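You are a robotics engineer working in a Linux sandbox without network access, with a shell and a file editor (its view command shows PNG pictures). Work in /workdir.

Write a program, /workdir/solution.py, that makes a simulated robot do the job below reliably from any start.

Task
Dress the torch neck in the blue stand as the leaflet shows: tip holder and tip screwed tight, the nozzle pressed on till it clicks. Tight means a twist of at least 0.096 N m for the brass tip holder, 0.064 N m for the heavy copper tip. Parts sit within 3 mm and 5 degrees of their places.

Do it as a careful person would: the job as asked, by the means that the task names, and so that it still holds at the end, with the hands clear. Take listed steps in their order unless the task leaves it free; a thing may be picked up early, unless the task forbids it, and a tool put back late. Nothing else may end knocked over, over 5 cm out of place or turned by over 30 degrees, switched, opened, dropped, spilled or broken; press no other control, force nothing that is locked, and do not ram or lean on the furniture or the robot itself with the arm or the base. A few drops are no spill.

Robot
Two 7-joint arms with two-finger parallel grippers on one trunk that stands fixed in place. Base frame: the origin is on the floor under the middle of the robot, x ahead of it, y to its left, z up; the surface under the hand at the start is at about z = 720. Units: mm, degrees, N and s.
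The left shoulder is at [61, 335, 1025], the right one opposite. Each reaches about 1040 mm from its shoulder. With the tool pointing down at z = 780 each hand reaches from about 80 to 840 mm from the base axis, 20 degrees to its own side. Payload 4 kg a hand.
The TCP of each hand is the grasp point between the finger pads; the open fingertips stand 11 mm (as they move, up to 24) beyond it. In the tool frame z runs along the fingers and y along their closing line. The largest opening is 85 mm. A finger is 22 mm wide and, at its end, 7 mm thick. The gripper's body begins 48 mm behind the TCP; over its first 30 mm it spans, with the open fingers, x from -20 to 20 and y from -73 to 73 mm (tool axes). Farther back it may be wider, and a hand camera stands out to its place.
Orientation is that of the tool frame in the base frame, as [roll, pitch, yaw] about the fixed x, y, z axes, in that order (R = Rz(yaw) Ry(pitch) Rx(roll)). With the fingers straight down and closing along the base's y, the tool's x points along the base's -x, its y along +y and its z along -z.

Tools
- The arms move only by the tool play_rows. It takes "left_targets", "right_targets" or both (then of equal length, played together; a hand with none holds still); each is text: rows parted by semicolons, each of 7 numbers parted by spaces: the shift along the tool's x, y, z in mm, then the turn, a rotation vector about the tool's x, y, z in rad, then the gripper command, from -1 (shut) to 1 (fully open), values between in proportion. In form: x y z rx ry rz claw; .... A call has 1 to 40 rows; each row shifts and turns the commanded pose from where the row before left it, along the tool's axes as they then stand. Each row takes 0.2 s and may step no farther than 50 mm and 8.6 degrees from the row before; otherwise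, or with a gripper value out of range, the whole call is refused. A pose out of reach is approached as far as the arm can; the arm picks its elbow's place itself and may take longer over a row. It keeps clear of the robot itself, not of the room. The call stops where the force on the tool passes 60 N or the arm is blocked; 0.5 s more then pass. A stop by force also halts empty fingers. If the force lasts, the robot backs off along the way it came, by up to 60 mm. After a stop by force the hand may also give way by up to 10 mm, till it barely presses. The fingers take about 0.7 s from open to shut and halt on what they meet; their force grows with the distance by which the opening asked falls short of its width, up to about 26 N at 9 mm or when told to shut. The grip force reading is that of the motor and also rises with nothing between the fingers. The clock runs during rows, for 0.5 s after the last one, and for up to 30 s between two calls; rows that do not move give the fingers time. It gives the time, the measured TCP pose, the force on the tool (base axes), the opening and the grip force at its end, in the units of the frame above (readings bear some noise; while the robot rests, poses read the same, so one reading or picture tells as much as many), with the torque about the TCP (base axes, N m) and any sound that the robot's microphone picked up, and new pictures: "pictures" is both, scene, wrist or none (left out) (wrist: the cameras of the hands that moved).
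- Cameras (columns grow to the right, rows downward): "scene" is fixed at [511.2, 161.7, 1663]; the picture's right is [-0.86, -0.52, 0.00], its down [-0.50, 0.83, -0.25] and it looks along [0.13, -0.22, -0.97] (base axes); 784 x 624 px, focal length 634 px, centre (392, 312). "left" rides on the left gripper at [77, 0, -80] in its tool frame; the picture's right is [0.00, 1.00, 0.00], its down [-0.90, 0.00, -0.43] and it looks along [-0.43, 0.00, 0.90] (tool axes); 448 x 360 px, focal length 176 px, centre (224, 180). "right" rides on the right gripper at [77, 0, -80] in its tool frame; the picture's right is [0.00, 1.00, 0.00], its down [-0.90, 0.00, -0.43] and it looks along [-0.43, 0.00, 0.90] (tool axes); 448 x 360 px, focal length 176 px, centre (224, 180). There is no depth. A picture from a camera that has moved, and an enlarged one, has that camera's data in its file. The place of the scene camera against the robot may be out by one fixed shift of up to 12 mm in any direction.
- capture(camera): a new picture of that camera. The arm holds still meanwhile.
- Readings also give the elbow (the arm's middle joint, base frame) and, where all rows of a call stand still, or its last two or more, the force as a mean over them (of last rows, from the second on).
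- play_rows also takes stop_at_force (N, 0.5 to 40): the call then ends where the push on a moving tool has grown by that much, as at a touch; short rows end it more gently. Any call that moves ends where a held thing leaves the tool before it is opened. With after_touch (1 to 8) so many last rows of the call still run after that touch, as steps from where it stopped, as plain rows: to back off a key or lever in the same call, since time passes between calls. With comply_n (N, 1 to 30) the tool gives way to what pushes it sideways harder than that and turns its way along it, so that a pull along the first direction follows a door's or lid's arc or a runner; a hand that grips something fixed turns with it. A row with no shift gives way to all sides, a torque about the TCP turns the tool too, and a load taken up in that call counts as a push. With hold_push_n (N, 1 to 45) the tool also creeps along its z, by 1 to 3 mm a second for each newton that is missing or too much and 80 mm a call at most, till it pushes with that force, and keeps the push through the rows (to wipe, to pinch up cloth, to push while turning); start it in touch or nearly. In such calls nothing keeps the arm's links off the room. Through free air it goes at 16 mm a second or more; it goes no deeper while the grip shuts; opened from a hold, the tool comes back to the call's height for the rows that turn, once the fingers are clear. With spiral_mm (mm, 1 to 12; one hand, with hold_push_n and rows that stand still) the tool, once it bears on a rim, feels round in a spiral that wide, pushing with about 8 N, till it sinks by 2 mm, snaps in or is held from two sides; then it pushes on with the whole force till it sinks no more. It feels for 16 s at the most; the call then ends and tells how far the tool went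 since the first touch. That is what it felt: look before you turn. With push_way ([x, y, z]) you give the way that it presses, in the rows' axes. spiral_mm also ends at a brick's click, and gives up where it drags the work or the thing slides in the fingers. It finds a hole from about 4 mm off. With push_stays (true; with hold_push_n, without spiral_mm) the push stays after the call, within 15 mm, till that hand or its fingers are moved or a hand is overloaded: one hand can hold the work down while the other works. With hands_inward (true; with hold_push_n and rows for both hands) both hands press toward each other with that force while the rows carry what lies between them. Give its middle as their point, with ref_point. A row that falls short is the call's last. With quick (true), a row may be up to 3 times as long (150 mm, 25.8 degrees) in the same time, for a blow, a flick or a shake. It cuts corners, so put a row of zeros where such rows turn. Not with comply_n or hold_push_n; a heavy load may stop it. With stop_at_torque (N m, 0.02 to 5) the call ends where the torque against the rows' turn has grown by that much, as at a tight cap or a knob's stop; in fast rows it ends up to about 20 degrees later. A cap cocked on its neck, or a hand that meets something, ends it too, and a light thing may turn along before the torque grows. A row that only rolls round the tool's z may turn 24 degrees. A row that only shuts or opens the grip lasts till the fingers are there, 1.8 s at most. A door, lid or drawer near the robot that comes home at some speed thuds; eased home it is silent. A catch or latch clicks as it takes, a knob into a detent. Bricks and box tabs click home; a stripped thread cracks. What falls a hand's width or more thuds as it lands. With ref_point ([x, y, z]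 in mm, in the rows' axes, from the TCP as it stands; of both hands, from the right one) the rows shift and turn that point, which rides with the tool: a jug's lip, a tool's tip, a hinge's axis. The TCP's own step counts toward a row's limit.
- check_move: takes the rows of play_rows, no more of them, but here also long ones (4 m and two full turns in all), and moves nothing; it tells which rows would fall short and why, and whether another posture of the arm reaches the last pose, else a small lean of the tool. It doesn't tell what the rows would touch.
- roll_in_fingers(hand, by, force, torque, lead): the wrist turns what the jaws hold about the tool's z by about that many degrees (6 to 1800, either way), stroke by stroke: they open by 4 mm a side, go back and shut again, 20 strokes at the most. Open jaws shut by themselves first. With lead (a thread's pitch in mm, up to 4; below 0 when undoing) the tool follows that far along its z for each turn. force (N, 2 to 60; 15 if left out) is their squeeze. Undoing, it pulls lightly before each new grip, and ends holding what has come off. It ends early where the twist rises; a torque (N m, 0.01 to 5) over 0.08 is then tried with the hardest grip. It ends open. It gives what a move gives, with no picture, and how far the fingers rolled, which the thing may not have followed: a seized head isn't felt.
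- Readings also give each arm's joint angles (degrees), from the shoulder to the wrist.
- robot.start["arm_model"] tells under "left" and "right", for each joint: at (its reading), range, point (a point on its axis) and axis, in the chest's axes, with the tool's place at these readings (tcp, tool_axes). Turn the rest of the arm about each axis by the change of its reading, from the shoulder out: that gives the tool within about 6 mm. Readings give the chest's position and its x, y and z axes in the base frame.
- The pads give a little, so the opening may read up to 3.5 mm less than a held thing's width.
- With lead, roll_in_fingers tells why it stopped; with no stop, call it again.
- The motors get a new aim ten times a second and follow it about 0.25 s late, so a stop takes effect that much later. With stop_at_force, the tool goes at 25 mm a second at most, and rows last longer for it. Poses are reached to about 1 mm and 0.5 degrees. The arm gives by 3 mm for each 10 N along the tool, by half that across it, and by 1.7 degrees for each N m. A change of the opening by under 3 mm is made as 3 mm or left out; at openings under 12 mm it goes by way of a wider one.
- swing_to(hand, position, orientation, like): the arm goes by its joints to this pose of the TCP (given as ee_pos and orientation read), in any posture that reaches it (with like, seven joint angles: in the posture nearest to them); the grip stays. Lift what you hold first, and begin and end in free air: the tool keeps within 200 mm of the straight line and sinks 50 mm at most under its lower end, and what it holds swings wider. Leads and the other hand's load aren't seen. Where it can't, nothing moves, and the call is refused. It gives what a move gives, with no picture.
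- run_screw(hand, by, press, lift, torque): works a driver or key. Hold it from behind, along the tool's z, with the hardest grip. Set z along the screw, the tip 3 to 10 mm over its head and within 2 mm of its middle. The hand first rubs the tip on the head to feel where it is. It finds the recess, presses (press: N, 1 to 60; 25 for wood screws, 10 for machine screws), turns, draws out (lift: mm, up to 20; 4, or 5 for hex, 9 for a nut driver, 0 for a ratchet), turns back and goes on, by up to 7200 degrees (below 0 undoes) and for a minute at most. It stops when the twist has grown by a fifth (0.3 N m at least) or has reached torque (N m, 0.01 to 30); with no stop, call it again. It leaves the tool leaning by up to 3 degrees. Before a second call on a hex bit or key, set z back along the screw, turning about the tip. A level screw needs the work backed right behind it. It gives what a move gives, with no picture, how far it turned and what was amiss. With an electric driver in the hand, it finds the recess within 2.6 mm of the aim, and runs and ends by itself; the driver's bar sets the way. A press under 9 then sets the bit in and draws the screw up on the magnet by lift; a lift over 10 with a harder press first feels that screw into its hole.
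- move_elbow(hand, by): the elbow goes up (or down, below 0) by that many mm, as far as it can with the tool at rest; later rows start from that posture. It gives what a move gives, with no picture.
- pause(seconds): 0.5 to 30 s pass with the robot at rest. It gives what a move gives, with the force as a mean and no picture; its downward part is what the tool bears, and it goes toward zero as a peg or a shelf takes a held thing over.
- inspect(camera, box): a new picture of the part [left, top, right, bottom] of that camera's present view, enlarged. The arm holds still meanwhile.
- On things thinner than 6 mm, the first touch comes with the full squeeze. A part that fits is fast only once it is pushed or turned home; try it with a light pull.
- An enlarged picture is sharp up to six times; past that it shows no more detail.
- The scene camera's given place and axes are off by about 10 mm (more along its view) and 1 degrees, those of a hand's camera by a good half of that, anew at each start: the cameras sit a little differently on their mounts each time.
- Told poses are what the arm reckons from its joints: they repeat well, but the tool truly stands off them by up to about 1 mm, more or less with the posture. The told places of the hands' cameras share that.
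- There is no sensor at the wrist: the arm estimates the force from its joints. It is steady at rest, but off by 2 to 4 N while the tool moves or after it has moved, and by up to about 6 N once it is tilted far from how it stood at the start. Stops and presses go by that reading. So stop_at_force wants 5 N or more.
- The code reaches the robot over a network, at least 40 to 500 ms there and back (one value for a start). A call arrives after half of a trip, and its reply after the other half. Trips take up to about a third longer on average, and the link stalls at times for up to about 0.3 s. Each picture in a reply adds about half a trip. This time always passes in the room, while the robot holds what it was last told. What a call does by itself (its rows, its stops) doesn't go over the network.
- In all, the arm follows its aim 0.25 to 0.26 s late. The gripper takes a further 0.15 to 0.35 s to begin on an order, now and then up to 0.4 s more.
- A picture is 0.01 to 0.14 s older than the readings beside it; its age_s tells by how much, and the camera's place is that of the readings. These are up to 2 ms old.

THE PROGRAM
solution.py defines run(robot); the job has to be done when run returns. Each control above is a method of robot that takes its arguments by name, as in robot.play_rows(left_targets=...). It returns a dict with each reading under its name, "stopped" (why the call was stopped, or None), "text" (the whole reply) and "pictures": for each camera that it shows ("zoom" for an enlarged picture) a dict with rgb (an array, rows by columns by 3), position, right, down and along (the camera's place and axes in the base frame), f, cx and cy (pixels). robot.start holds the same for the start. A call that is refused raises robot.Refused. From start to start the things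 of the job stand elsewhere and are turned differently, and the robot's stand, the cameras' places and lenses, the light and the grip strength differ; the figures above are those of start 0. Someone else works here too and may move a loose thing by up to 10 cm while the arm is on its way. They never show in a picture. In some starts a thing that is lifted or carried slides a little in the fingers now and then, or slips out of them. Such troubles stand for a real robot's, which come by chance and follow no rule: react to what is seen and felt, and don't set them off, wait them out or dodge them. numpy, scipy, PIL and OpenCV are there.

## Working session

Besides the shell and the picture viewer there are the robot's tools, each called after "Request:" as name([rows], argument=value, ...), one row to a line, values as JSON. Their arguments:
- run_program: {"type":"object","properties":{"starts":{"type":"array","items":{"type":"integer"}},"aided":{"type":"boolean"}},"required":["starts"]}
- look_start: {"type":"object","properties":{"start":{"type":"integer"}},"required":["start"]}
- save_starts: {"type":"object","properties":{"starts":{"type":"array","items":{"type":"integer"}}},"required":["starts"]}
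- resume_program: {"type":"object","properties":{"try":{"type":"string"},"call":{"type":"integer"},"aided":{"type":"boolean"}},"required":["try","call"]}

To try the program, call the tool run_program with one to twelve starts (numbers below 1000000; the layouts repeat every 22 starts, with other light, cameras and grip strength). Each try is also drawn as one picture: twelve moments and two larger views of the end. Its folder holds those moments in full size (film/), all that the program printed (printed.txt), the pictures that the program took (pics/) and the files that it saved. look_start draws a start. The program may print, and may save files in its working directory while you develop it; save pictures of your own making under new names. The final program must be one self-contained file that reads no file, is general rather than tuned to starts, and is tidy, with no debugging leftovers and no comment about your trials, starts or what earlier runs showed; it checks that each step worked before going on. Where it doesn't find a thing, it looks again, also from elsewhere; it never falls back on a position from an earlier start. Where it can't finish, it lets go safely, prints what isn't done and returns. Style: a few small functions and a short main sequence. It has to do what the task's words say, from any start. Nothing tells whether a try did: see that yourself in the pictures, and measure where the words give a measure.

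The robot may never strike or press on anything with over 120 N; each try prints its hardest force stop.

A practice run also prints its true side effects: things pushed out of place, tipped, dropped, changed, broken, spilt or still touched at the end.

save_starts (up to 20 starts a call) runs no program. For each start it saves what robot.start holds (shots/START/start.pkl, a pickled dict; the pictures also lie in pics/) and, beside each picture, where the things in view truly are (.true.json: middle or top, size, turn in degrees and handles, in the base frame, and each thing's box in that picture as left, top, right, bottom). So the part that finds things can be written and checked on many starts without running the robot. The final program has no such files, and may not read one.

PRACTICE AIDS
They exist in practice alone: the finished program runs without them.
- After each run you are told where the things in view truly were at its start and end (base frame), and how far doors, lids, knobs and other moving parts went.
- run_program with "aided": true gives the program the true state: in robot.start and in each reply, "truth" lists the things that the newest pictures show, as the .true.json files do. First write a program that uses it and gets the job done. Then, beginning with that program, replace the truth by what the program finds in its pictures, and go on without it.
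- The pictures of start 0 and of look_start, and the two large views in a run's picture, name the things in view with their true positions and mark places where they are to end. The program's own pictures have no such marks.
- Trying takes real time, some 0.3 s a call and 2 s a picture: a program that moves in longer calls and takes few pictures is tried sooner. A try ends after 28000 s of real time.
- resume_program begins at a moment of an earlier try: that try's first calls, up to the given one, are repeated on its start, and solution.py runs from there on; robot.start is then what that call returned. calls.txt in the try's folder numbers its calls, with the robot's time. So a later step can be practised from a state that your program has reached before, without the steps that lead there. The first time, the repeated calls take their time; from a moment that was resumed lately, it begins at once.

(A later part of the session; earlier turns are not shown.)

```bash
cd /workdir/dev; cat a_base.py b_arm.py
```

```text
import os; os.environ.update(OMP_NUM_THREADS="1", OPENBLAS_NUM_THREADS="1")  #D
from collections import namedtuple
from contextlib import suppress
from functools import cache
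from typing import NamedTuple

import cv2
import numpy as np
from scipy.spatial import cKDTree
from scipy.spatial.transform import Rotation

cv2.setNumThreads(1); import ctypes; ctypes.CDLL("libc.so.6").mallopt(-3, 4 << 20); ctypes.CDLL("libc.so.6").mallopt(-1, 16 << 20)  #D
X, Y, Z = np.eye(3)
TABLE = 720.0
COLLAR = 797.0                          # about how high the stand holds the neck's collar
CLEAR = 895.0                           # above this height a hand passes over everything on the table
ARM, HAND = 735.0, 309.5                # shoulder to wrist, stretched; wrist to TCP
FINGERTIP = 24.0                        # beyond the TCP, at the openings used here
CAMERA = np.array([[0, -0.9025, -0.4307, 77], [1, 0, 0, 0], [0, -0.4307, 0.9025, -80], [0, 0, 0, 1]])


class Trouble(Exception):
    """A step did not work out."""


class Lost(Exception):
    """Something is nowhere to be found."""


# ---------------------------------------------------------------- geometry

def unit(v):
    return v / np.linalg.norm(v, axis=-1, keepdims=True)


def turn(vector):
    return Rotation.from_rotvec(vector).as_matrix()


def rotvec(matrix):
    return Rotation.from_matrix(matrix).as_rotvec()


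def euler(T):
    """Roll, pitch and yaw in degrees; also where the x axis stands upright."""
    yaw = np.arctan2(T[1, 0], T[0, 0])
    R = turn(-yaw * Z) @ T[:3, :3]
    return np.degrees([np.arctan2(-R[1, 2], R[1, 1]), np.arctan2(-R[2, 0], R[0, 0]), yaw]).tolist()


def heading(degrees):
    return np.array([np.cos(np.radians(degrees)), np.sin(np.radians(degrees)), 0.0])


def angle(a, b):
    return np.degrees(np.arccos(np.clip(unit(a) @ unit(b), -1, 1)))


def pose(axes, origin):
    T = np.eye(4)
    T[:3, :3], T[:3, 3] = axes, origin
    return T


def spin(axis, degrees):
    return pose(turn(axis * np.radians(degrees)), 0)


def frame(origin, z, x):
    """The pose with this z axis whose x axis is nearest to x."""
    z = unit(z)
    y = unit(np.cross(z, x))
    return pose(np.column_stack([np.cross(y, z), y, z]), origin)


def shifted(T, shift):
    return pose(T[:3, :3], T[:3, 3] + shift)


def along(T, shift):
    """The pose shifted along its own axes."""
    return shifted(T, T[:3, :3] @ shift)


def nudged(T, change):
    """The pose shifted along and turned about its own axes."""
    return T @ pose(turn(change[3:]), change[:3])


def apply(T, points):
    return points @ T[:3, :3].T + T[:3, 3]


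def line(start, end, step):
    """Poses that lead straight from one pose to another."""
    shift, about = end[:3, 3] - start[:3, 3], rotvec(end[:3, :3] @ start[:3, :3].T)
    count = int(max(np.linalg.norm(shift) / step, np.degrees(np.linalg.norm(about)) / 8)) + 1
    return [pose(turn(about * t) @ start[:3, :3], start[:3, 3] + shift * t) for t in np.arange(1, count + 1) / count]


def block(x, y, z, spacing):
    """Points that fill a box."""
    ranges = [np.linspace(a, b, int((b - a) / spacing) + 2) for a, b in (x, y, z)]
    return np.stack(np.meshgrid(*ranges), -1).reshape(-1, 3)


@cache
def fingers(opening):
    """Points that fill the two fingers, in the tool frame."""
    inner = opening / 2
    one = np.vstack([block((-9, 9), (inner, inner + 7.5), (FINGERTIP - 2, FINGERTIP), 4),
                     block((-11, 11), (inner, inner + 7.5), (0, FINGERTIP - 3), 5),
                     block((-10, 10), (inner + 8, inner + 14), (-12, FINGERTIP - 7), 7),
                     block((-14, 14), (inner, inner + 27), (-40, -14), 10)])
    return np.vstack([one, one * [1, -1, 1]])


BODY = np.vstack([block((-20, 20), (-68, 68), (-85, -42), 15), block((-50, 40), (-40, 40), (-120, -78), 20),
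                  block((60, 92), (-16, 16), (-105, -72), 16), block((-46, 70), (-48, 48), (-160, -115), 25),
                  block((-46, 46), (-46, 46), (-HAND, -160), 40)])


# ---------------------------------------------------------------- arms

class Arm:
    """One arm: its readings, its kinematics, its moves and its camera."""

    def __init__(self, robot, name):
        self.robot, self.name = robot, name
        self.side = 1 if name == "left" else -1
        model = robot.start["arm_model"][name]
        chest = np.array(robot.start["chest position"])
        self.zero = np.radians(model["at"])
        self.limits = np.radians(model["range"])
        self.pivots = np.array(model["point"]) + chest
        self.axes = unit(np.array(model["axis"]))
        tool = np.array(model["tool_axes"])
        self.tool = frame(np.array(model["tcp"]) + chest, tool[2], tool[0])
        self.lens = robot.start["pictures"][name]
        self.errors = np.zeros(13)      # by how much the camera is off on its mount (6), and each joint off its reading
        self.white = np.zeros(2)        # the chroma that the camera gives the grey table
        self.collar = COLLAR            # how high the camera shows the neck's collar
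        self.load = None                # points of the held part, in the tool frame
        self.grasp = None               # how it was picked up
        self.clear = CLEAR
        self.other, self.parked = None, True
        self.read(robot.start)
        self.aim, self.opening = self.pose, 85.0

    def read(self, reply):
        get = lambda key: np.array(reply[f"{self.name}_{key}"], float)
        told = pose(Rotation.from_euler("xyz", get("orientation"), degrees=True).as_matrix(), get("ee_pos"))
        self.joints = np.radians(get("joint angles"))
        self.pose = nudged(told, self.sway(told) @ self.errors[6:])
        self.force, self.twist, self.width = get("force"), get("ft_torque")[2], float(get("width"))
        if reply.get("stopped"):
            self.aim = self.pose
        if self.load is not None and (self.width < 6 or "left the tool" in (reply["stopped"] or "")):
            self.load = None
            raise Trouble("the part slipped out of the fingers")
        return reply

    def forward(self, joints):
        """The tool pose, its Jacobian and the elbow."""
        turns = turn(self.axes * (joints - self.zero)[:, None])
        T, pivots, axes = np.eye(4), [], []
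        for R, pivot, axis in zip(turns, self.pivots, self.axes):
            pivots.append(apply(T, pivot))
            axes.append(T[:3, :3] @ axis)
            T = T @ pose(R, pivot - R @ pivot)
        T = T @ self.tool
        return T, np.vstack([np.cross(axes, T[:3, 3] - pivots).T / 300, np.transpose(axes)]), pivots[3]

    def sway(self, T):
        """How each joint shifts and turns a pose that rides on the hand, in that pose's axes."""
        tool, J, _ = self.forward(self.joints)
        shifts = 300 * J[:3] + np.cross(J[3:].T, (T - tool)[:3, 3]).T
        return np.vstack([T[:3, :3].T @ shifts, T[:3, :3].T @ J[3:]])

    def descend(self, target, joints, easing=0):
        """Joint angles for a pose, found from the given ones and clear of the joints' ends, or None."""
        rest, weight = joints.copy(), np.array([1, 1, 2, 0, 0.2, 0.2, 0])
        low, high = (self.limits + np.radians([10, -10])).T
        low[3] = np.radians(18)
        for step in range(easing + 25):
            T, J, _ = self.forward(joints)
            miss = np.r_[(target[:3, 3] - T[:3, 3]) / 300, rotvec(target[:3, :3] @ T[:3, :3].T)]
            if step > easing and np.linalg.norm(miss) < 0.002:
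                return joints
            inverse = J.T @ np.linalg.inv(J @ J.T + 0.0005 * np.eye(6))
            change = inverse @ miss + (np.eye(7) - inverse @ J) @ (weight * (rest - joints)) * 0.3 * (step < easing)
            joints = joints + change / max(1, np.abs(change).max() / 0.4)
            if step < easing:
                joints[6] = (joints[6] + np.pi) % (2 * np.pi) - np.pi
            joints = np.clip(joints, low, high)
        return None

    def outward(self, point):
        """The level direction from the shoulder to a point."""
        return unit((point - self.pivots[1]) * [1, 1, 0])

    def spare_reach(self, target):
        return ARM - np.linalg.norm(apply(target, -HAND * Z) - self.pivots[1])

    def is_easy(self, joints):
        """Whether a posture has the wrist unflipped and the elbow up and not out to the side."""
        if joints is None:
            return False
        x, y, z = self.forward(joints)[2]
        return joints[1] > 0 and abs(joints[4]) < 2 and z > 1000 and (x > 330 or abs(y) < 430)

    def solve(self, target):
        """An easy posture for a pose, or None."""
        if self.spare_reach(target) < 0:
            return None
        for swivel, wrist in ((0, 70), (-35, 70), (35, 70), (0, -50)):
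            joints = np.radians([-15, 50, swivel, 70, 20, wrist, 0])
            T = self.forward(joints)[0]
            joints[6] = np.arctan2(target[:3, 0] @ T[:3, 1], target[:3, 0] @ T[:3, 0]) * self.side
            joints = self.descend(target, joints, easing=15)
            if self.is_easy(joints):
                return joints
        return None

    def reaches(self, *targets):
        """Whether there are postures for all these poses that leave some reach and some roll to spare."""
        postures = (self.solve(T) if self.spare_reach(T) > 15 else None for T in targets)
        return all(joints is not None and abs(joints[6]) < 2.6 for joints in postures)

    def follow(self, poses, **options):
        """Plays one row for each pose; gives the last reply."""
        claw = np.clip(self.opening / 42.5 - 1, -1, 1)
        for first in range(0, len(poses), 40):
            part = poses[first:first + 40]
            steps = [np.linalg.inv(a) @ b for a, b in zip([self.aim] + part, part)]
            text = "; ".join(" ".join(f"{v:.5f}" for v in [*T[:3, 3], *rotvec(T[:3, :3]), claw]) for T in steps)
            reply = self.robot.play_rows(**{f"{self.name}_targets": text}, pictures="none", **options)
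            self.aim = part[-1]
            if self.read(reply)["stopped"]:
                return reply
            if np.linalg.norm(self.pose[:3, 3] - self.aim[:3, 3]) > 25:
                self.aim = self.pose
                raise Trouble(f"the {self.name} arm fell short")
        return reply

    def move(self, target, step=30.0):
        if np.abs(target - self.aim).max() > 0.001 and self.follow(line(self.aim, target, step))["stopped"]:
            raise Trouble(f"the {self.name} arm met something")

    def move_over(self, target, step=15.0):
        """Rises to the target's height first, if it is higher."""
        self.move(shifted(self.aim, Z * max(0, target[2, 3] - self.aim[2, 3])))
        self.move(target, step)

    def feel(self, target, force, step=4.0):
        """Moves until a touch; tells whether there was one."""
        return bool(self.follow(line(self.aim, target, step), stop_at_force=force)["stopped"])

    def settle(self, target):
        """Moves, then takes up what the joints' friction left over."""
        self.move(target)
        for _ in range(3):
            miss = target[:3, 3] - self.pose[:3, 3]
            if 0.4 < np.linalg.norm(miss) < 3:
                self.move(shifted(self.aim, 0.8 * miss))

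    def grip(self, opening):
        if opening:
            self.load = None
        self.opening = opening
        self.follow([self.aim] * 2)

    def hop(self, joints, target=None):
        """One short swing to a posture."""
        target = self.forward(joints)[0] if target is None else target
        self.aim = self.pose
        self.read(self.robot.swing_to(hand=self.name, position=target[:3, 3].tolist(),
                                      orientation=euler(target), like=np.degrees(joints).tolist()))
        if np.linalg.norm(self.pose[:3, 3] - target[:3, 3]) > 10:
            self.aim = self.pose
            raise Trouble(f"the {self.name} arm was held up")
        self.aim = target

    def cleared(self, T):
        """The pose, lifted clear of everything on the table and drawn back into reach."""
        points = np.vstack([fingers(max(self.opening, self.width)), BODY] + [self.load] * (self.load is not None))
        return self.drawn_in(shifted(T, Z * max(0, self.clear - apply(T, points)[:, 2].min())))

    def drawn_in(self, T):
        for _ in range(60):
            if self.spare_reach(T) < 16:
                T = shifted(T, -4 * self.outward(apply(T, -HAND * Z)))
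        return T

    def swing(self, target):
        """Rises, and goes over everything on the table to above the target."""
        start, end = self.cleared(self.aim), self.cleared(target)
        last = self.solve(end)
        if last is None:
            raise Trouble(f"the {self.name} arm can't reach {target[:3, 3].round()}")
        if not self.other.parked:
            self.other.park()
        self.parked = False
        self.move(start)
        first = self.joints
        count = int(np.abs((last - first) * [1, 1, 1, 1, 0.7, 1, 0.35]).max() / 0.6) + 1
        for t in np.arange(1, count) / count:
            guess = first + (last - first) * t
            T = self.cleared(pose(self.forward(guess)[0][:3, :3], (start + (end - start) * t)[:3, 3]))
            joints = self.descend(T, guess)
            self.hop(joints if self.is_easy(joints) else guess, T)
        self.hop(last, end)

    def unfold(self):
        """From any posture into the one that the other moves start from."""
        if self.joints[1] < 0:
            self.read(self.robot.move_elbow(hand=self.name, by=200))
            for shoulder in (self.joints[0], 0):
                self.hop(np.r_[shoulder, 0, shoulder, np.radians([90, 0, 90]), self.joints[6]])
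        self.park()

    def park(self):
        self.swing(frame(np.array([480, 400 * self.side, 1000]), -Z, X))
        self.parked = True

    def leaning(self, places, local, lean=15):
        """Tool poses, all turned alike and leaning outward, that bring a point of the tool to each of the places."""
        upright = frame(0, -Z, self.outward(np.mean(places, axis=0)))
        for lean in range(lean, 70, 5):
            T = upright @ spin(Y, lean)
            poses = [shifted(T, place - apply(T, local)) for place in places]
            if min(map(self.spare_reach, poses)) > 35:
                break
        return poses

    def zoom(self, box):
        picture = self.robot.inspect(camera=self.name, box=[float(v) for v in box])["pictures"]["zoom"]
        told = frame(*(np.array(picture[key], float) for key in ("position", "along", "right")))
        centre = np.array([picture["cx"], picture["cy"]]) - 0.5
        return Picture(picture["rgb"], picture["f"], centre, self, told, np.hstack([np.eye(6), self.sway(told)]))

    def look(self, target, half):
        """An enlarged view that shows about half mm to each side of the target."""
        self.read(self.robot.pause(seconds=0.5))
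        local = apply(np.linalg.inv(nudged(self.pose @ CAMERA, self.errors[:6])), target)
        size, f = np.array(self.lens["rgb"].shape[1::-1]), self.lens["f"]
        reach = size * np.clip(half * f / local[2] / size[1], 1 / 12, 1 / 2)
        middle = np.clip(local[:2] / local[2] * f + [self.lens["cx"], self.lens["cy"]], reach, size - reach)
        return View(self.zoom([*middle - reach, *middle + reach]))

    def panorama(self):
        """A picture of all that the camera sees beyond the fingers, put together from enlarged ones."""
        self.read(self.robot.pause(seconds=0.5))
        tile = np.tile(self.lens["rgb"].shape[1::-1], 2) / 4
        tiles = [[self.zoom(tile * [c, r, c + 1, r + 1]) for c in range(4)] for r in range(3)]
        rows = [joined([tile.rgb for tile in row]).swapaxes(0, 1) for row in tiles]
        picture = tiles[0][0]._replace(rgb=joined(rows).swapaxes(0, 1))
        chroma = View(picture).chroma()[::8, ::8].reshape(-1, 2)
        grey = np.median(chroma, axis=0)
        for _ in range(3):
            grey = np.median(chroma[(np.abs(chroma - grey) < 0.15).all(1)], axis=0)
        self.white = self.white + grey * (not self.white.any())
        return picture
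```

```bash
cd /workdir/dev; cat c_fit.py d_parts.py e_obst.py
```

```text
# ---------------------------------------------------------------- shapes and pictures

Picture = namedtuple("Picture", "rgb f centre arm told sway")
BORDER = 100                            # pixels around a map of edges
ERRORS = np.r_[[7] * 3, [0.012] * 3, [0.002] * 7]       # how large an arm's errors are likely to be


class Shape:
    """A turned part: its outline and bore as (height, radius), the circles that show as edges, a hexagon at its foot."""

    def __init__(self, outline, rims, bore=((0, 0),), hexagon=0.0):
        self.outline, self.bore = np.array(outline, float), np.array(bore, float)
        self.rims, self.hexagon = rims, hexagon
        self.low, self.high = self.outline[[0, -1], 0]
        self.middle = Z * (self.low + self.high) / 2

    def contains(self, points, margin=0.0):
        x, y, z = np.moveaxis(points, -1, 0)
        radius = np.hypot(x, y)
        if self.hexagon:
            flats = radius * np.cos((np.arctan2(y, x) + np.pi / 6) % (np.pi / 3) - np.pi / 6)
            radius = np.where(z < self.hexagon, flats, radius)
        return ((z > self.low - margin) & (z < self.high + margin) & (radius < np.interp(z, *self.outline.T) + margin)
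                & (radius >= np.interp(z, *self.bore.T) - margin))

    def surface(self):
        """Points all over the part's outside."""
        heights = np.linspace(self.low, self.high, int((self.high - self.low) / 2) + 2)
        return np.array([heading(a) * np.interp(z, *self.outline.T) + Z * z for z in heights for a in range(0, 360, 20)])

    def edges(self, eye, spacing):
        """Points on the edges that an eye (in the part's frame) can see, and their directions."""
        points, tangents = [], []

        def straight(a, b):
            count = max(int(np.linalg.norm(b - a) / spacing), 1)
            points.append(a + (b - a) * ((np.arange(count) + 0.5) / count)[:, None])
            tangents.append(np.tile(unit(b - a), (count, 1)))

        for z, r in self.rims:
            t = np.linspace(0, 2 * np.pi, int(2 * np.pi * r / spacing), endpoint=False)
            points.append(np.column_stack([r * np.cos(t), r * np.sin(t), np.full_like(t, z)]))
            tangents.append(np.column_stack([-np.sin(t), np.cos(t), 0 * t]))
        for (z0, r0), (z1, r1) in zip(self.outline, self.outline[1:]):
            if z1 - z0 < 1.5 or (self.hexagon and z1 <= self.hexagon):
                continue
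            ratio = (r0 + (r1 - r0) / (z1 - z0) * (eye[2] - z0)) / max(np.hypot(*eye[:2]), 1e-6)
            for sign in (-1, 1) if abs(ratio) < 1 else ():
                out = heading(np.degrees(np.arctan2(eye[1], eye[0]) + sign * np.arccos(ratio)))
                straight(out * r0 + Z * z0, out * r1 + Z * z1)
        for k in range(6 if self.hexagon else 0):
            a, b = (heading(60 * k + d) * self.outline[0, 1] / np.cos(np.pi / 6) for d in (30, 90))
            for start, end in ((a, b), (a + Z * self.hexagon, b + Z * self.hexagon), (a, a + Z * self.hexagon)):
                straight(start, end)
        points, tangents = np.vstack(points), np.vstack(tangents)
        rays = unit(eye - points)
        seen = ~self.contains(points[:, None] + rays[:, None] * 0.5 * 1.2 ** np.arange(28)[:, None], -0.12).any(1)
        seen &= np.abs((rays * tangents).sum(1)) < 0.95
        return points[seen], tangents[seen]


class View:
    """A picture made ready for measuring; its camera's pose follows what is known of the arm's errors."""

    def __init__(self, picture):
        rgb, self.f, self.centre, self.arm, self.told, self.sway = picture
        self.picture = picture  #D
        self.size = np.array(rgb.shape[1::-1])
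        self.image = cv2.GaussianBlur(np.log(np.ascontiguousarray(rgb, np.float32) + 25), (0, 0), 0.9)
        self.slopes = cv2.Sobel(self.image, -1, 1, 0, scale=1 / 8), cv2.Sobel(self.image, -1, 0, 1, scale=1 / 8)
        self.grain = float(np.median(np.linalg.norm(np.dstack([s[::3, ::3] for s in self.slopes]), axis=2))) + 0.002
        self.maps = {}

    @property
    def camera(self):
        return nudged(self.told, self.sway @ self.arm.errors)

    def project(self, points):
        local = apply(np.linalg.inv(self.camera), points)
        return local[..., :2] / local[..., 2:] * self.f + self.centre

    def rays(self, pixels):
        local = np.concatenate([(pixels - self.centre) / self.f, np.ones(pixels.shape[:-1] + (1,))], -1)
        return unit(local @ self.camera[:3, :3].T)

    def scale(self, point):
        """Pixels to the millimetre at a point."""
        return self.f / ((point - self.camera[:3, 3]) @ self.camera[:3, 2])

    def sharpness(self, slopes, nx, ny):
        """How clearly these slopes show an edge with this normal, from 0 to 1."""
        over = ((slopes[0] * nx + slopes[1] * ny) ** 2).sum(-1)
        along = ((slopes[1] * nx - slopes[0] * ny) ** 2).sum(-1)
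        clean = np.sqrt(np.maximum(over - 3 * along, 0))
        return clean / (clean + 5 * self.grain)

    def strength(self, pixels, normals):
        """The same at these pixels (points by samples), for each point's normal."""
        return self.sharpness([sample(s, pixels) for s in self.slopes], normals[:, None, :1], normals[:, None, 1:])

    def outline(self, shape, T, spacing=0.8):
        """The part's edges in this picture: points, their directions, pixels and normals."""
        points, tangents = shape.edges(apply(np.linalg.inv(T), self.camera[:3, 3]), spacing)
        points, tangents = apply(T, points), tangents @ T[:3, :3].T
        pixels = self.project(points)
        normals = unit(self.project(points + 0.1 * tangents) - pixels)[:, ::-1] * [1, -1]
        return points, tangents, pixels, normals

    def chroma(self):
        """Red against green and green against blue, as they differ from the table's grey."""
        chroma = -np.diff(self.image, axis=2)
        return chroma - self.arm.white

    def shows(self, colour):
        """Where the picture has a colour, given as bounds of its chroma."""
        chroma = self.chroma()
        return ((chroma > colour[0]) & (chroma < colour[1])).all(2).astype(np.float32)

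    def directions(self, colour):
        """At half size and a little spread: the edges in eight directions that border on a colour."""
        if colour not in self.maps:
            near = cv2.dilate(self.shows(colour), np.ones((5, 5)))
            maps = [self.sharpness(self.slopes, *heading(22.5 * k)[:2].astype(np.float32)) * near for k in range(8)]
            maps = [cv2.dilate(m, np.ones((3, 3)))[::2, ::2] for m in maps]
            self.maps[colour] = [np.pad(np.maximum(m, 0.7 * cv2.dilate(m, np.ones((3, 3)))), BORDER) for m in maps]
        return self.maps[colour]

    def match(self, shape, colour, T, shifts):
        """How well the part's edges lie on the picture's, for each shift of its pose."""
        _, _, pixels, normals = self.outline(shape, T, 2.5)
        middle = apply(T, shape.middle)
        offsets = np.clip(np.round((pixels - self.project(middle)) / 2).astype(int), -BORDER, BORDER)
        cells = np.round(np.clip(self.project(middle + shifts), 0, self.size - 2) / 2).astype(int) + BORDER
        low, high, maps = cells.min(0), cells.max(0) + 1, self.directions(colour)
        kinds = np.round(np.arctan2(normals[:, 1], normals[:, 0]) * 8 / np.pi).astype(int) % 8
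        sides = (offsets * np.array([heading(22.5 * k)[:2] for k in kinds])).sum(1) > 0
        halves = [sum(maps[k][low[1] + y:high[1] + y, low[0] + x:high[0] + x] for (x, y), k in zip(offsets[side], kinds[side]))
                  for side in (sides, ~sides)]
        return 2 * np.sqrt(halves[0] * halves[1])[tuple((cells - low).T[::-1])] / len(kinds)


def joined(tiles):
    """Pictures side by side, each as bright as its neighbour where they meet."""
    whole, *others = tiles = np.float32(tiles)
    for tile in others:
        whole = np.hstack([whole, tile * np.median((whole[:, -1] + 1) / (tile[:, 0] + 1.0))])
    return np.float16(whole * np.float32(np.mean(tiles) / whole.mean()))


def sample(image, pixels):
    pixels = np.ascontiguousarray(pixels, np.float32)
    return cv2.remap(image, pixels, None, cv2.INTER_LINEAR, borderMode=cv2.BORDER_CONSTANT)


def best_shift(view, shape, T, reach):
    """The shift in pixels, by up to reach mm, that lays the part's edges best on the picture's."""
    _, _, pixels, normals = view.outline(shape, T, 2.0)
    scale = view.scale(T[:3, 3])
    steps = np.arange(-reach * scale, reach * scale + 1, max(1.5, reach * scale / 35))
    shifts = np.stack(np.meshgrid(steps, steps), -1).reshape(-1, 2)
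    return shifts[view.strength(pixels[:, None] + shifts, normals).mean(0).argmax()]


def edge_planes(view, shape, T, reach, shift):
    """The part's edge points; for each the plane (camera axes) in which the picture shows that edge, and a weight."""
    points, tangents, pixels, normals = view.outline(shape, T)
    pixels, rows = pixels + shift, np.arange(len(points))
    steps = np.linspace(-1, 1, 25) * max(reach * view.scale(T[:3, 3]), 2.0)
    strength = view.strength(pixels[:, None] + normals[:, None] * steps[:, None], normals)
    peaks = (strength[:, 1:-1] >= strength[:, :-2]) & (strength[:, 1:-1] > strength[:, 2:])
    best = (strength[:, 1:-1] * peaks * (1 - 0.7 * np.linspace(-1, 1, 25)[1:-1] ** 2)).argmax(1) + 1
    before, top, after = (strength[rows, best + k] for k in (-1, 0, 1))
    offset = steps[best] + np.clip((after - before) / (4 * top - 2 * (before + after) + 1e-9), -1, 1) * np.diff(steps)[0]
    planes = unit(np.cross(view.rays(pixels + normals * offset[:, None]), tangents)) @ view.camera[:3, :3]
    inside = ((pixels > 1) & (pixels < view.size - 2)).all(1)
    return apply(np.linalg.inv(T), points[inside]), planes[inside], (top * peaks[rows, best - 1])[inside]


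def fit(views, shape, T, search=0.0, slack=(30, 30, 30), tilt=(1, 1, 1), axes=np.eye(3), calibrating=False):
    """Moves the pose T until the part's edges lie on the pictures' edges; gives the pose and the share of edges met.

    slack (mm) and tilt (rad) tell how far T is likely to be off along and about the axes. When calibrating, the
    errors of the arm that took the pictures are found too.
    """
    first, own, arm = T, np.outer(T[:3, 2], T[:3, 2]), views[0].arm
    prior = np.diag(0.25 / np.r_[np.ones(6), ERRORS] ** 2)
    prior[:3, :3] = axes / np.square(slack) @ axes.T / 4
    prior[3:6, 3:6] = (np.eye(3) - own) @ (axes / np.square(tilt) @ axes.T / 4) @ (np.eye(3) - own) + own
    shifts = [best_shift(view, shape, T, search) if search else 0.0 for view in views]
    for reach in (2.5, 1.5, 1.0, 0.7, 0.5, 0.35, 0.3):
        edges = [edge_planes(view, shape, T, reach, shift) for view, shift in zip(views, shifts)]
        for spread in (5.0 if search else reach, reach, reach / 2):
            rows, misses = [], []
            for view, (points, planes, _) in zip(views, edges):
                points, camera = apply(T, points), view.camera
                local, normals = apply(np.linalg.inv(camera), points), planes @ camera[:3, :3].T
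                rows.append(np.hstack([normals, np.cross(points - T[:3, 3], normals),
                                       -np.hstack([planes, np.cross(local, planes)]) @ view.sway * calibrating]))
                misses.append((planes * local).sum(1))
            J, miss, weight = np.vstack(rows), np.concatenate(misses), np.concatenate([e[2] for e in edges])
            trust = weight / (1 + (miss / spread) ** 2) ** 2
            off = np.r_[(T - first)[:3, 3], rotvec(T[:3, :3] @ first[:3, :3].T), arm.errors * calibrating]
            hessian = J.T @ (J * trust[:, None]) + prior
            hessian[3:6, 3:6] += np.outer(T[:3, 2], T[:3, 2]) * (0 if shape.hexagon else 1e6)
            change = -np.linalg.solve(hessian, J.T @ (trust * miss) + prior @ off)
            T, arm.errors = pose(turn(change[3:6]) @ T[:3, :3], T[:3, 3] + change[:3]), arm.errors + change[6:]
        search, shifts = 0.0, [0.0] * len(views)
    return T, float(np.sum(np.minimum(weight / 0.45, 1) * (np.abs(miss) < 0.3)) / max(len(miss), 1))


# ---------------------------------------------------------------- the parts

class Thread(NamedTuple):
    height: float                       # of the fingertips on the neck, to turn the part by its round body
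    lead: float
    extra: float                        # degrees to go on turning after the part should be home
    twist: float = 0.0                  # to nip a hexagon up to, N m


class Part(NamedTuple):
    """A part of the torch. Heights on the part count from its foot, heights on the neck from the collar."""
    name: str
    shape: Shape
    colour: tuple                       # bounds of its chroma
    poses: list                         # the ways in which it can stand, lie or lean
    zone: tuple                         # the heights between which it can be gripped
    hem: float                          # the fingers stay above this height, to set it on
    entry: float                        # once it is this low on the neck, it has found its way
    perch: float                        # where it rests when let go of
    seat: float                         # where it sits in the end
    thread: Thread = None


def ring(radius, height, bore, chamfer):
    inside = [(0, bore + chamfer), (chamfer, bore), (height - chamfer, bore), (height, bore + chamfer)]
    outside = [(0, radius), (height, radius)]
    return Shape(outside, outside + inside, inside)


def resting(tilts, step, around=360):
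    """Orientations with the axis at these tilts from upright, for headings a step apart."""
    return [spin(Z, h) @ spin(X, t) for t in tilts for h in range(0, around, step if t % 180 else 360)]


def piled(stack, shape, height):
    """The shape of the stack with one more part on it."""
    outline = shape.outline + [height, 0]
    levels = np.unique(np.r_[stack.outline[:, 0], outline[:, 0], outline[[0, -1], 0] + [-0.01, 0.01], stack.high + 0.01])
    radii = np.maximum(*(np.interp(levels, *one.T, left=0, right=0) for one in (stack.outline, outline)))
    return Shape(np.column_stack([levels, radii])[radii > 0], stack.rims + [(z + height, r) for z, r in shape.rims])


ANY, GREY, BLUE = ((-9, -9), (9, 9)), ((-0.1, -0.1), (0.1, 0.1)), ((-0.5, -0.7), (-0.12, -0.3))
RED, BRASS, COPPER = ((0.35, -0.1), (1, 0.17)), ((0.03, 0.4), (0.34, 0.8)), ((0.3, 0.2), (0.7, 0.55))
RINGS = resting([0, 25], 60) + resting([50], 20) + resting([90], 15, 180)
STUD = Shape([(-6, 13.5), (0, 13.5), (0.01, 7), (22, 7), (23.4, 4.95), (29, 4.95), (31.6, 4)],
             [(0, 13.5), (0, 7), (29, 4.95), (31.6, 4)])
HOLDER = Shape([(0, 8.5), (12, 8.5), (12.01, 6.2), (30, 6.2)],
               [(0, 4.6), (12.01, 6.2), (20, 6.2), (30, 6.1), (29.5, 3.9)], [(0, 4.6), (29.4, 3.9), (30, 4.9)], 12)
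TIP = Shape([(0, 2.6), (3, 3.6), (8, 3.6), (8.01, 5.85), (30, 5.85), (38, 3.2)], [(0, 2.6), (8.01, 5.85), (38, 3.2)])
NOZZLE = Shape([(0, 13.45), (55, 13.45), (83.7, 10.2)],
               [(0, 13.45), (0, 9.8), (12.6, 13.45), (83.7, 10.2), (83.7, 7.7)], [(0, 9.8), (55, 9.8), (83.7, 7.7)])
PARTS = [
    Part("insulator", ring(10.05, 11.8, 7.2, 1.1), RED, RINGS, (0, 11.8), 0, 20, 0, 0),
    Part("spring", ring(9.55, 9.8, 7.3, 0.9), GREY, RINGS, (0, 9.8), 0, 24, 12, 12),
    Part("holder", HOLDER, BRASS, resting([0, 65, 96, 118], 10), (13, 30), 13, 30.2, 29, 23, Thread(43, 1.5, 360, 0.15)),
    Part("diffuser", ring(9.6, 16, 6.7, 0.5), GREY, RINGS, (0, 16), 0, 47, 35, 35),
    Part("tip", TIP, COPPER, resting([72, 90, 108], 8), (8, 30), 5.5, 51.2, 50, 45, Thread(57, 1.25, 1080)),
    Part("nozzle", NOZZLE, GREY, resting([0, 90], 5) + resting([79, 101], 12), (0, 55), 20, 44, 0, 0),
]


# ---------------------------------------------------------------- searching pictures

def matches(views, shape, colour, poses, places):
    """For each orientation the best of the places, with its score; the best first."""
    middle, found = places.mean(0), []
    for T in poses:
        T = shifted(T, middle - apply(T, shape.middle))
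        scores = np.mean([view.match(shape, colour, T, places - middle) for view in views], axis=0)
        found.append((scores.max(), shifted(T, places[scores.argmax()] - middle)))
    return sorted(found, key=lambda item: -item[0])


def best_of(fits):
    return max(fits, key=lambda found: found[1])


def best_fit(views, shape, guesses):
    """The best fit from these poses, and then from small changes to it."""
    best = best_of(fit(views, shape, T) for T in guesses)
    middle = apply(best[0], shape.middle)
    for change in [spin(axis, by) for axis in (X, Y) for by in (-7, 7)] + [spin(Z, by) for by in (-20, 20)]:
        for rise in (-2, 2):
            T = best[0] @ change
            best = best_of([best, fit(views, shape, shifted(T, middle + rise * Z - apply(T, shape.middle)))])
    return best


def candidates(view, shape, colour, poses, height, likely):
    """The places at a height, among the likely ones, where a panorama shows something like this shape, with scores."""
    found, square = [], block((-40, 40), (-40, 40), (0, 0), 1.2)[::2]
    for x in range(440, 960, 80):
        for y in view.camera[1, 3] + np.arange(-320, 321, 80):
            places = square + [x, y, height]
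            places = places[likely(places)]
            if len(places):
                found += matches([view], shape, colour, poses, places)
    distinct = []
    for score, T in sorted(found, key=lambda item: -item[0])[:3000]:
        place = apply(T, shape.middle)
        if all(np.linalg.norm(place - other) > 20 for _, other in distinct):
            distinct.append((score, place))
    return distinct[:6]


def edge_points(view, others):
    """The points in space at which this view's edges also show in the other views."""
    slopes = np.dstack(view.slopes)
    size, fine = (slopes ** 2).sum(2), (slopes * (slopes - cv2.GaussianBlur(slopes, (0, 0), 2.5))).sum(2)
    edges = np.argwhere((fine > 0.42 * size) & (fine > 3 * view.grain ** 2))[:20000, ::-1]
    heights, eye, found = np.arange(TABLE - 3, 870, 1.5), view.camera[:3, 3], [np.empty((0, 3))]
    for first in range(0, len(edges), 1000):
        pixels = edges[first:first + 1000, None]
        rays = view.rays(pixels)
        points = eye + rays * ((heights - eye[2]) / rays[..., 2])[..., None]
        own = np.dstack([sample(s, pixels) for s in view.slopes])
        seen = [np.dstack([sample(s, other.project(points)) for s in other.slopes]) for other in others]
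        likeness = np.sort([np.maximum(2 * (own * s).sum(2) / (own ** 2 + s ** 2).sum(2), 0) for s in seen], axis=0)
        score = np.average(likeness, axis=0, weights=[1] + [2] * (len(others) - 1)) - 0.001 * (heights - TABLE)
        found.append(points[np.arange(len(points)), score.argmax(1)][score.max(1) > 0.75])
    return np.vstack(found)


def relief(views):
    """Points on the edges of all that stands on the table in these views."""
    points = np.vstack([edge_points(view, [other for other in views if other is not view]) for view in views])
    squeezed = points * [1, 1, 0.6]
    return points[(cKDTree(squeezed).query_ball_point(squeezed, 2.5, return_length=True) >= 18) & (points[:, 2] > TABLE + 4)]


def obstacles(points, shape, T):
    """The space under these points, less the part itself, as a tree to measure distances in."""
    local = apply(np.linalg.inv(T), points)
    beside = np.hypot(local[:, 0], local[:, 1]) > np.interp(local[:, 2], *shape.outline.T) + 3.5
    points = points[beside | (local[:, 2] < shape.low - 3) | (local[:, 2] > shape.high + 3)]
    points = points[points[:, 2] > apply(T, shape.surface())[:, 2].min() + 6.5]
    cells = np.unique(np.round(points / 2) * 2, axis=0) - 3 * Z
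    filled = np.vstack([cells[cells[:, 2] - depth >= TABLE] - depth * Z for depth in range(0, 200, 2)] + [0 * Z])
    return cKDTree(np.unique(filled, axis=0))
```

```bash
cd /workdir/dev; cat f_plan.py g_find.py
```

```text
# ---------------------------------------------------------------- choosing a grasp

Grasp = namedtuple("Grasp", "cost arm tool part width direct placing", defaults=[None])
ANGLES = np.add.outer([-180, -90, 0, 90], [-30, -20, -12, -6, 0, 6, 12, 20, 30, 45]).ravel()
GAP = 3.0                               # between an open finger and the part


def diameter(part):
    return 2 * np.interp(np.mean(part.zone), *part.shape.outline.T)


def stations(arm, tool, rise):
    """Two poses to look from, to either side of a tool pose at the neck; rise would lift the hand over the neck."""
    back = shifted(along(tool, -60 * Z), Z * (20 if tool[2, 2] > -0.6 else rise))
    return [arm.drawn_in(along(back, side * Y)) for side in (70, -70)]


def lookout(tool):
    """A pose from which the camera has a free view of what the tool is to grip."""
    T = along(tool, [-70, 0, -100])
    return shifted(T, Z * max(0, CLEAR + 30 - T[2, 3]))


def standing(arm, held, point, rise):
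    """The tool pose that stands the held part upright on a point and can lift it by rise, or None."""
    T = np.linalg.inv(held)
    way, out = T[:3, 2] + 0.1 * T[:3, 0], arm.outward(point)
    towards = np.degrees(np.arctan2(out[1], out[0]) - np.arctan2(way[1], way[0]))
    for aside in (0, -15, 15, -30, 30, -45, -60) + ((60, -90, 90, 180) if abs(way[2]) > 0.9 else ()):
        low = shifted(spin(Z, towards + aside * arm.side) @ T, point)
        sides = stations(arm, low, rise)
        if arm.reaches(low, *sides, shifted(low, rise * Z), arm.drawn_in(shifted(sides[0], 100 * Z))):
            return low
    return None


def holds(part, slant):
    """Poses of the part held by its sides, its axis slanting so from the hand's, each with a cost."""
    low, high = part.zone
    turned = along(spin(Y, 180 - slant), -Z * (low + high) / 2)
    contact = apply(turned, np.arange(low + 0.25, high, 0.5)[:, None] * Z)
    back = apply(turned, part.shape.surface())[:, 2].min()
    for x in np.arange(-8, 9) * max(2, (high - low) / 14):
        for z in range(int(-36 - back), 45):
            held, on_pad = shifted(turned, [x, 0, z]), contact + [x, 0, z]
            inside = np.min([11 - np.abs(on_pad[:, 0]), FINGERTIP - 1 - on_pad[:, 2], on_pad[:, 2]], axis=0)
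            depth = np.clip(inside / 4, 0, 1)
            if depth.sum() > 4:
                centre = depth @ on_pad / depth.sum()
                lever = np.linalg.norm(centre - apply(held, part.shape.middle)) + abs(centre[0])
                yield held, 12 / depth.sum() + lever / 40


def ways_to_hold(arm, part, point, rise):
    """Tool poses in the part's frame: cost, pose, width between the pads, whether the part can be set on so."""
    width = diameter(part)
    for slant in ANGLES:
        options = list(holds(part, slant))
        reach = options and -35 <= slant <= 95 and standing(arm, options[len(options) // 2][0], point, rise) is not None
        for held, cost in options:
            tool = np.linalg.inv(held)
            points = apply(tool, np.vstack([fingers(width), BODY]))
            free = points[np.hypot(*points.T[:2]) < 30, 2].min() > part.hem
            direct = reach and free and points[:, 2].min() + part.perch > -5
            if free or not part.shape.hexagon:
                yield cost + 2 * (not direct), tool, width, direct
    for side, x, z in np.ndindex(2, 7, 8) if part.shape.high < 60 else ():
        tool = along(frame(part.shape.middle, -X, Y * (2 * side - 1)), [6 - 2 * x, 0, -14 - z])
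        yield 3 + abs(x - 3) / 10 + z / 10, tool, part.shape.high, False


def grasps(arm, part, T, point, rise):
    """All grasps from above that keep the fingers off what the part rests on; the best first."""
    floor = apply(T, part.shape.surface())[:, 2].min() + 1.2
    ends = [T, T @ pose(np.diag([1, -1, -1]), 2 * part.shape.middle)] if part.poses is RINGS else [T]
    rolled = np.array([end @ spin(Z, np.degrees(np.arctan2(end[2, 1], end[2, 0])) + roll) for end in ends for roll in ANGLES])
    found = []
    for cost, tool, width, direct in ways_to_hold(arm, part, point, rise):
        tools = rolled @ tool
        lowest = (tools[:, 2, :3] @ fingers(width + 2 * GAP).T).min(1) + tools[:, 2, 3]
        for k in np.flatnonzero((tools[:, 2, 2] < -0.65) & (lowest > floor)):
            found.append(Grasp(cost + np.arccos(min(-tools[k, 2, 2], 1)) / 1.2, arm, tools[k], rolled[k], width, direct))
    return sorted(found, key=lambda grasp: grasp.cost)


def crowding(tree, tool, opening):
    """How near the hand comes to the obstacles, or to the leaflet that leans back behind the work."""
    body = apply(tool, BODY)
    near = [margin - np.minimum(tree.query(points, distance_upper_bound=margin)[0], margin)
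            for points, margin in ((apply(tool, fingers(opening)), 3.5), (body, 12.0))]
    beyond = body[:, 0] - 0.4 * (body[:, 2] - TABLE) - max(tool[0, 3] + 20, 830)
    return (near[0] ** 2).sum() / 25 + (near[1] ** 2).sum() / 100 + max(beyond.max(), 0) / 10


def choose_grasp(arm, part, T, tree, point, rise, failed=()):
    """The best grasp that the arm reaches and that is unlike those that failed, or None."""
    best, reached, point = None, {}, point + 10 * arm.outward(point)
    for grasp in grasps(arm, part, T, point, rise):
        if best and grasp.cost >= best.cost:
            break
        key = grasp.tool[:3, :3].round(2).tobytes()
        if key not in reached:
            reached[key] = arm.reaches(grasp.tool, along(grasp.tool, -70 * Z), arm.drawn_in(lookout(grasp.tool)))
        if reached[key]:
            tips = apply(grasp.tool, fingers(grasp.width)[::20])
            alike = sum(np.abs(apply(tool, fingers(grasp.width)[::20]) - tips).mean() < 4 for tool in failed)
            cost = grasp.cost + crowding(tree, grasp.tool, grasp.width + 2 * GAP) + alike
            if not best or cost < best.cost:
                placing = standing(arm, np.linalg.inv(grasp.tool) @ grasp.part, point, rise) if grasp.direct else None
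                if not grasp.direct or placing is not None:
                    best = grasp._replace(cost=cost, placing=placing)
    return best


# ---------------------------------------------------------------- finding things

LOOKOUTS = (640, 200, 15), (700, 60, 25), (640, 400, 15), (720, 250, 30)        # x, y to the arm's side, lean


class Job:
    """The robot and what it knows of the work."""

    def __init__(self, robot):
        self.arms = left, right = Arm(robot, "left"), Arm(robot, "right")
        left.other, right.other = right, left
        self.mishaps = Trouble, robot.Refused
        self.neck = None                # the pose of the neck's collar
        self.fitted = STUD              # the shape of the neck with the parts that are fast
        self.loose = None               # the part that is on the neck, but not fast yet
        self.height = 0.0               # how high that part sits
        self.seen = {}                  # where each part was seen last, off the neck
        self.panoramas, self.stale = [], True

    @property
    def stack(self):
        return piled(self.fitted, self.loose.shape, self.height) if self.loose else self.fitted

    def nearer(self, point):
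        return self.arms[int(point[1] < 0)]

    def on_neck(self, height):
        return self.neck[:3, 3] + Z * height

    def rise(self, part):
        """How far over its perch a part is clear of the neck."""
        return self.fitted.high + 20 - part.perch


def surveys(job):
    """Panoramas from both hands: those at hand, then new ones from one lookout after another."""
    if not job.stale:
        yield map(View, job.panoramas)
    for x, y, lean in LOOKOUTS:
        pictures = []
        for arm in job.arms:
            T = frame(0, -Z, X) @ spin(Y, lean)
            arm.swing(shifted(T, np.array([x, y * arm.side, 1100]) - apply(T, CAMERA[:3, 3])))
            pictures.append(arm.panorama())
        job.panoramas, job.stale = pictures, False
        yield map(View, pictures)


def share(view, colour, places, radius):
    """How much of the picture around each place has a colour."""
    if (colour, radius) not in view.maps:
        view.maps[colour, radius] = cv2.blur(view.shows(colour), (int(2 * radius * view.scale(places[0])),) * 2)
    pixels = view.project(places)
    return sample(view.maps[colour, radius], pixels[None])[0] * ((pixels > 10) & (pixels < view.size - 10)).all(1)


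def calibration_views(arm, point):
    """Pictures of a point from many sides."""
    base, views = pose(arm.leaning([point], Z * 85, 5)[0][:3, :3], point), []
    for lean, aside, roll, *local in ((0, 0, 0, 0, 0, 95), (0, 0, 0, 80, 0, 95), (0, 0, 0, 70, 70, 150), (0, 0, 0, 0, 0, 200),
                                      (0, 0, 90, 70, -70, 110), (0, 0, 90, 0, 0, 95), (0, 0, -90, 0, 0, 95),
                                      (35, 0, 90, 40, 0, 130), (35, 0, 0, 0, 0, 110), (15, 25, 0, 0, 0, 100), (15, -25, 0, 0, 0, 100)):
        T = arm.cleared(along(base @ spin(Y, lean) @ spin(X, aside) @ spin(Z, roll), -np.array(local)))
        if arm.solve(T) is not None:
            arm.swing(T)
            views.append(arm.look(point, 42))
    return views


def locate_neck(job, arm, place, enough):
    """The neck's pose near a place, or None. The first time, this also shows the arm's errors."""
    views, calibrating = calibration_views(arm, place), not arm.errors.any()
    T = pose(np.eye(3), place - job.stack.middle)
    for search in (20, 2):
        T, quality = fit(views, job.stack, T, search, tilt=(0.001,) * 3, calibrating=calibrating)
    note("calibrated", arm.name, T[:3, 3], quality, arm.errors[:3], np.degrees(arm.errors[3:]), len(views))  #D
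    if quality < (enough if calibrating else 0.4) or abs(T[2, 3] - COLLAR) > 15:
        arm.errors = arm.errors * (not calibrating)
        return None
    if calibrating:
        arm.collar = T[2, 3]
    return pose(np.eye(3), T[:3, 3])


def find_neck(job):
    """Looks for the neck over the stand's blue plate, and measures it with both cameras."""
    for count, views in enumerate(surveys(job)):
        found = [item for view in views for item in candidates(
            view, job.stack, ANY, [np.eye(4)], COLLAR + job.stack.middle[2],
            lambda places: share(view, BLUE, places * [1, 1, 0] + Z * (TABLE + 10), 30) > 0.35)]
        for score, place in sorted(found, key=lambda item: -item[0])[:2]:
            note("neck candidate", score, place)  #D
            for arm in job.arms[::-1]:
                job.neck = locate_neck(job, arm, place, 0.7 - 0.08 * count)
                if job.neck is None:
                    break
            else:
                return
    raise Lost("the neck was not found")


def likely_places(job, view, part):
    """A test for places that show the part's colour, and not the neck."""
    neck = view.project(np.array([job.on_neck(h) for h in np.linspace(-10, job.stack.high, 8)]))

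    def likely(places):
        clear = np.linalg.norm(view.project(places)[:, None] - neck, axis=2).min(1) > 20 * view.scale(job.on_neck(0))
        return clear & (share(view, part.colour, places, 10) > 0.08)
    return likely


def identify(job, near, wide, part, place):
    """The part's pose near the place, and how well the pictures show it there; 0 if they show one like it."""
    places = block((-14, 14), (-14, 14), (-8, 18), 1.3) + place
    fits = {}
    for kind in PARTS:
        if kind.poses is part.poses and kind.colour == part.colour:
            guesses = [T for _, T in matches(wide, kind.shape, kind.colour, kind.poses, places)[:8]]
            fits[kind.name] = *best_fit(near, kind.shape, guesses), kind
    T, quality, kind = best_of(fits.values())
    note("identify", part.name, place, apply(T, kind.shape.middle), T[:3, 2], {k: round(v[1], 2) for k, v in fits.items()})  #D
    if quality > 0.6:
        job.seen[kind.name] = apply(T, kind.shape.middle)
    return T, quality * (kind is part)


def examine(job, part, place, enough=0.55):
    """Looks at a place from five sides; gives the part's pose and the obstacles around it, or None."""
    arm, middle = job.nearer(place), np.array([min(place[0], 810) - 30, place[1], 1015])
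    poses = arm.leaning([middle + 80 * heading(72 * k + 27) for k in range(5)], CAMERA[:3, 3])
    arm.swing(poses[0])
    near, wide = [], []
    for T in poses:
        arm.move(arm.cleared(T))
        near.append(arm.look(place, part.shape.high / 2 + 25))
        wide.append(arm.look(place, 110))
    keep("examine", part.name, near + wide, place)  #D
    T, quality = identify(job, near, wide, part, place)
    if quality < enough:
        return None
    job.seen[part.name] = apply(T, part.shape.middle)
    return T, obstacles(relief(wide), part.shape, T)


def find_part(job, part):
    """The part's pose and the obstacles around it; first where it was seen last, then all over the table."""
    if part.name in job.seen:
        found = examine(job, part, job.seen.pop(part.name), 0.48)
        if found:
            return found
        job.stale = True
    tried = list(job.seen.values())

    def promise(item):
        score, place = item
        return score - 0.12 * (not 510 < place[0] < 850) - 0.25 * sum(np.hypot(*(place - other)[:2]) < 25 for other in tried)

    for count, views in enumerate(surveys(job)):
        places = [item for view in views
                  for item in candidates(view, part.shape, part.colour, part.poses, TABLE + 10, likely_places(job, view, part))]
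        note("candidates", part.name, [(round(float(s), 2), *p[:2].round().tolist()) for s, p in sorted(places, key=promise)[::-1][:5]])  #D
        for _ in places[:4]:
            best = max(places, key=promise)
            if promise(best) < 0.36 - 0.05 * count:
                break
            tried.append(best[1])
            found = examine(job, part, best[1], max(0.58 - 0.06 * count, 0.45))
            if found:
                return found
    raise Lost(f"the {part.name} was not found")


def free_spot(job, arm):
    """The middle of the largest bare patch of the table within the arm's easy reach."""
    view = View(job.panoramas[job.arms.index(arm)])
    grid = np.stack(np.meshgrid(np.arange(500, 820, 2.0), np.arange(-100, 400, 2.0) * arm.side, TABLE), -1)[:, :, 0]
    edges = cv2.blur(np.float32(np.linalg.norm(np.dstack(view.slopes), axis=2) > 5 * view.grain), (5, 5))
    bare = sample(cv2.blur(view.shows(GREY), (5, 5)) - 2 * edges, view.project(grid)) > 0.5
    room = cv2.distanceTransform(np.pad(np.uint8(bare), 1), cv2.DIST_L2, 5)[1:-1, 1:-1]
    room *= np.linalg.norm((grid - arm.pivots[1])[..., :2], axis=2) < 660
    return grid[np.unravel_index(room.argmax(), room.shape)]
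```

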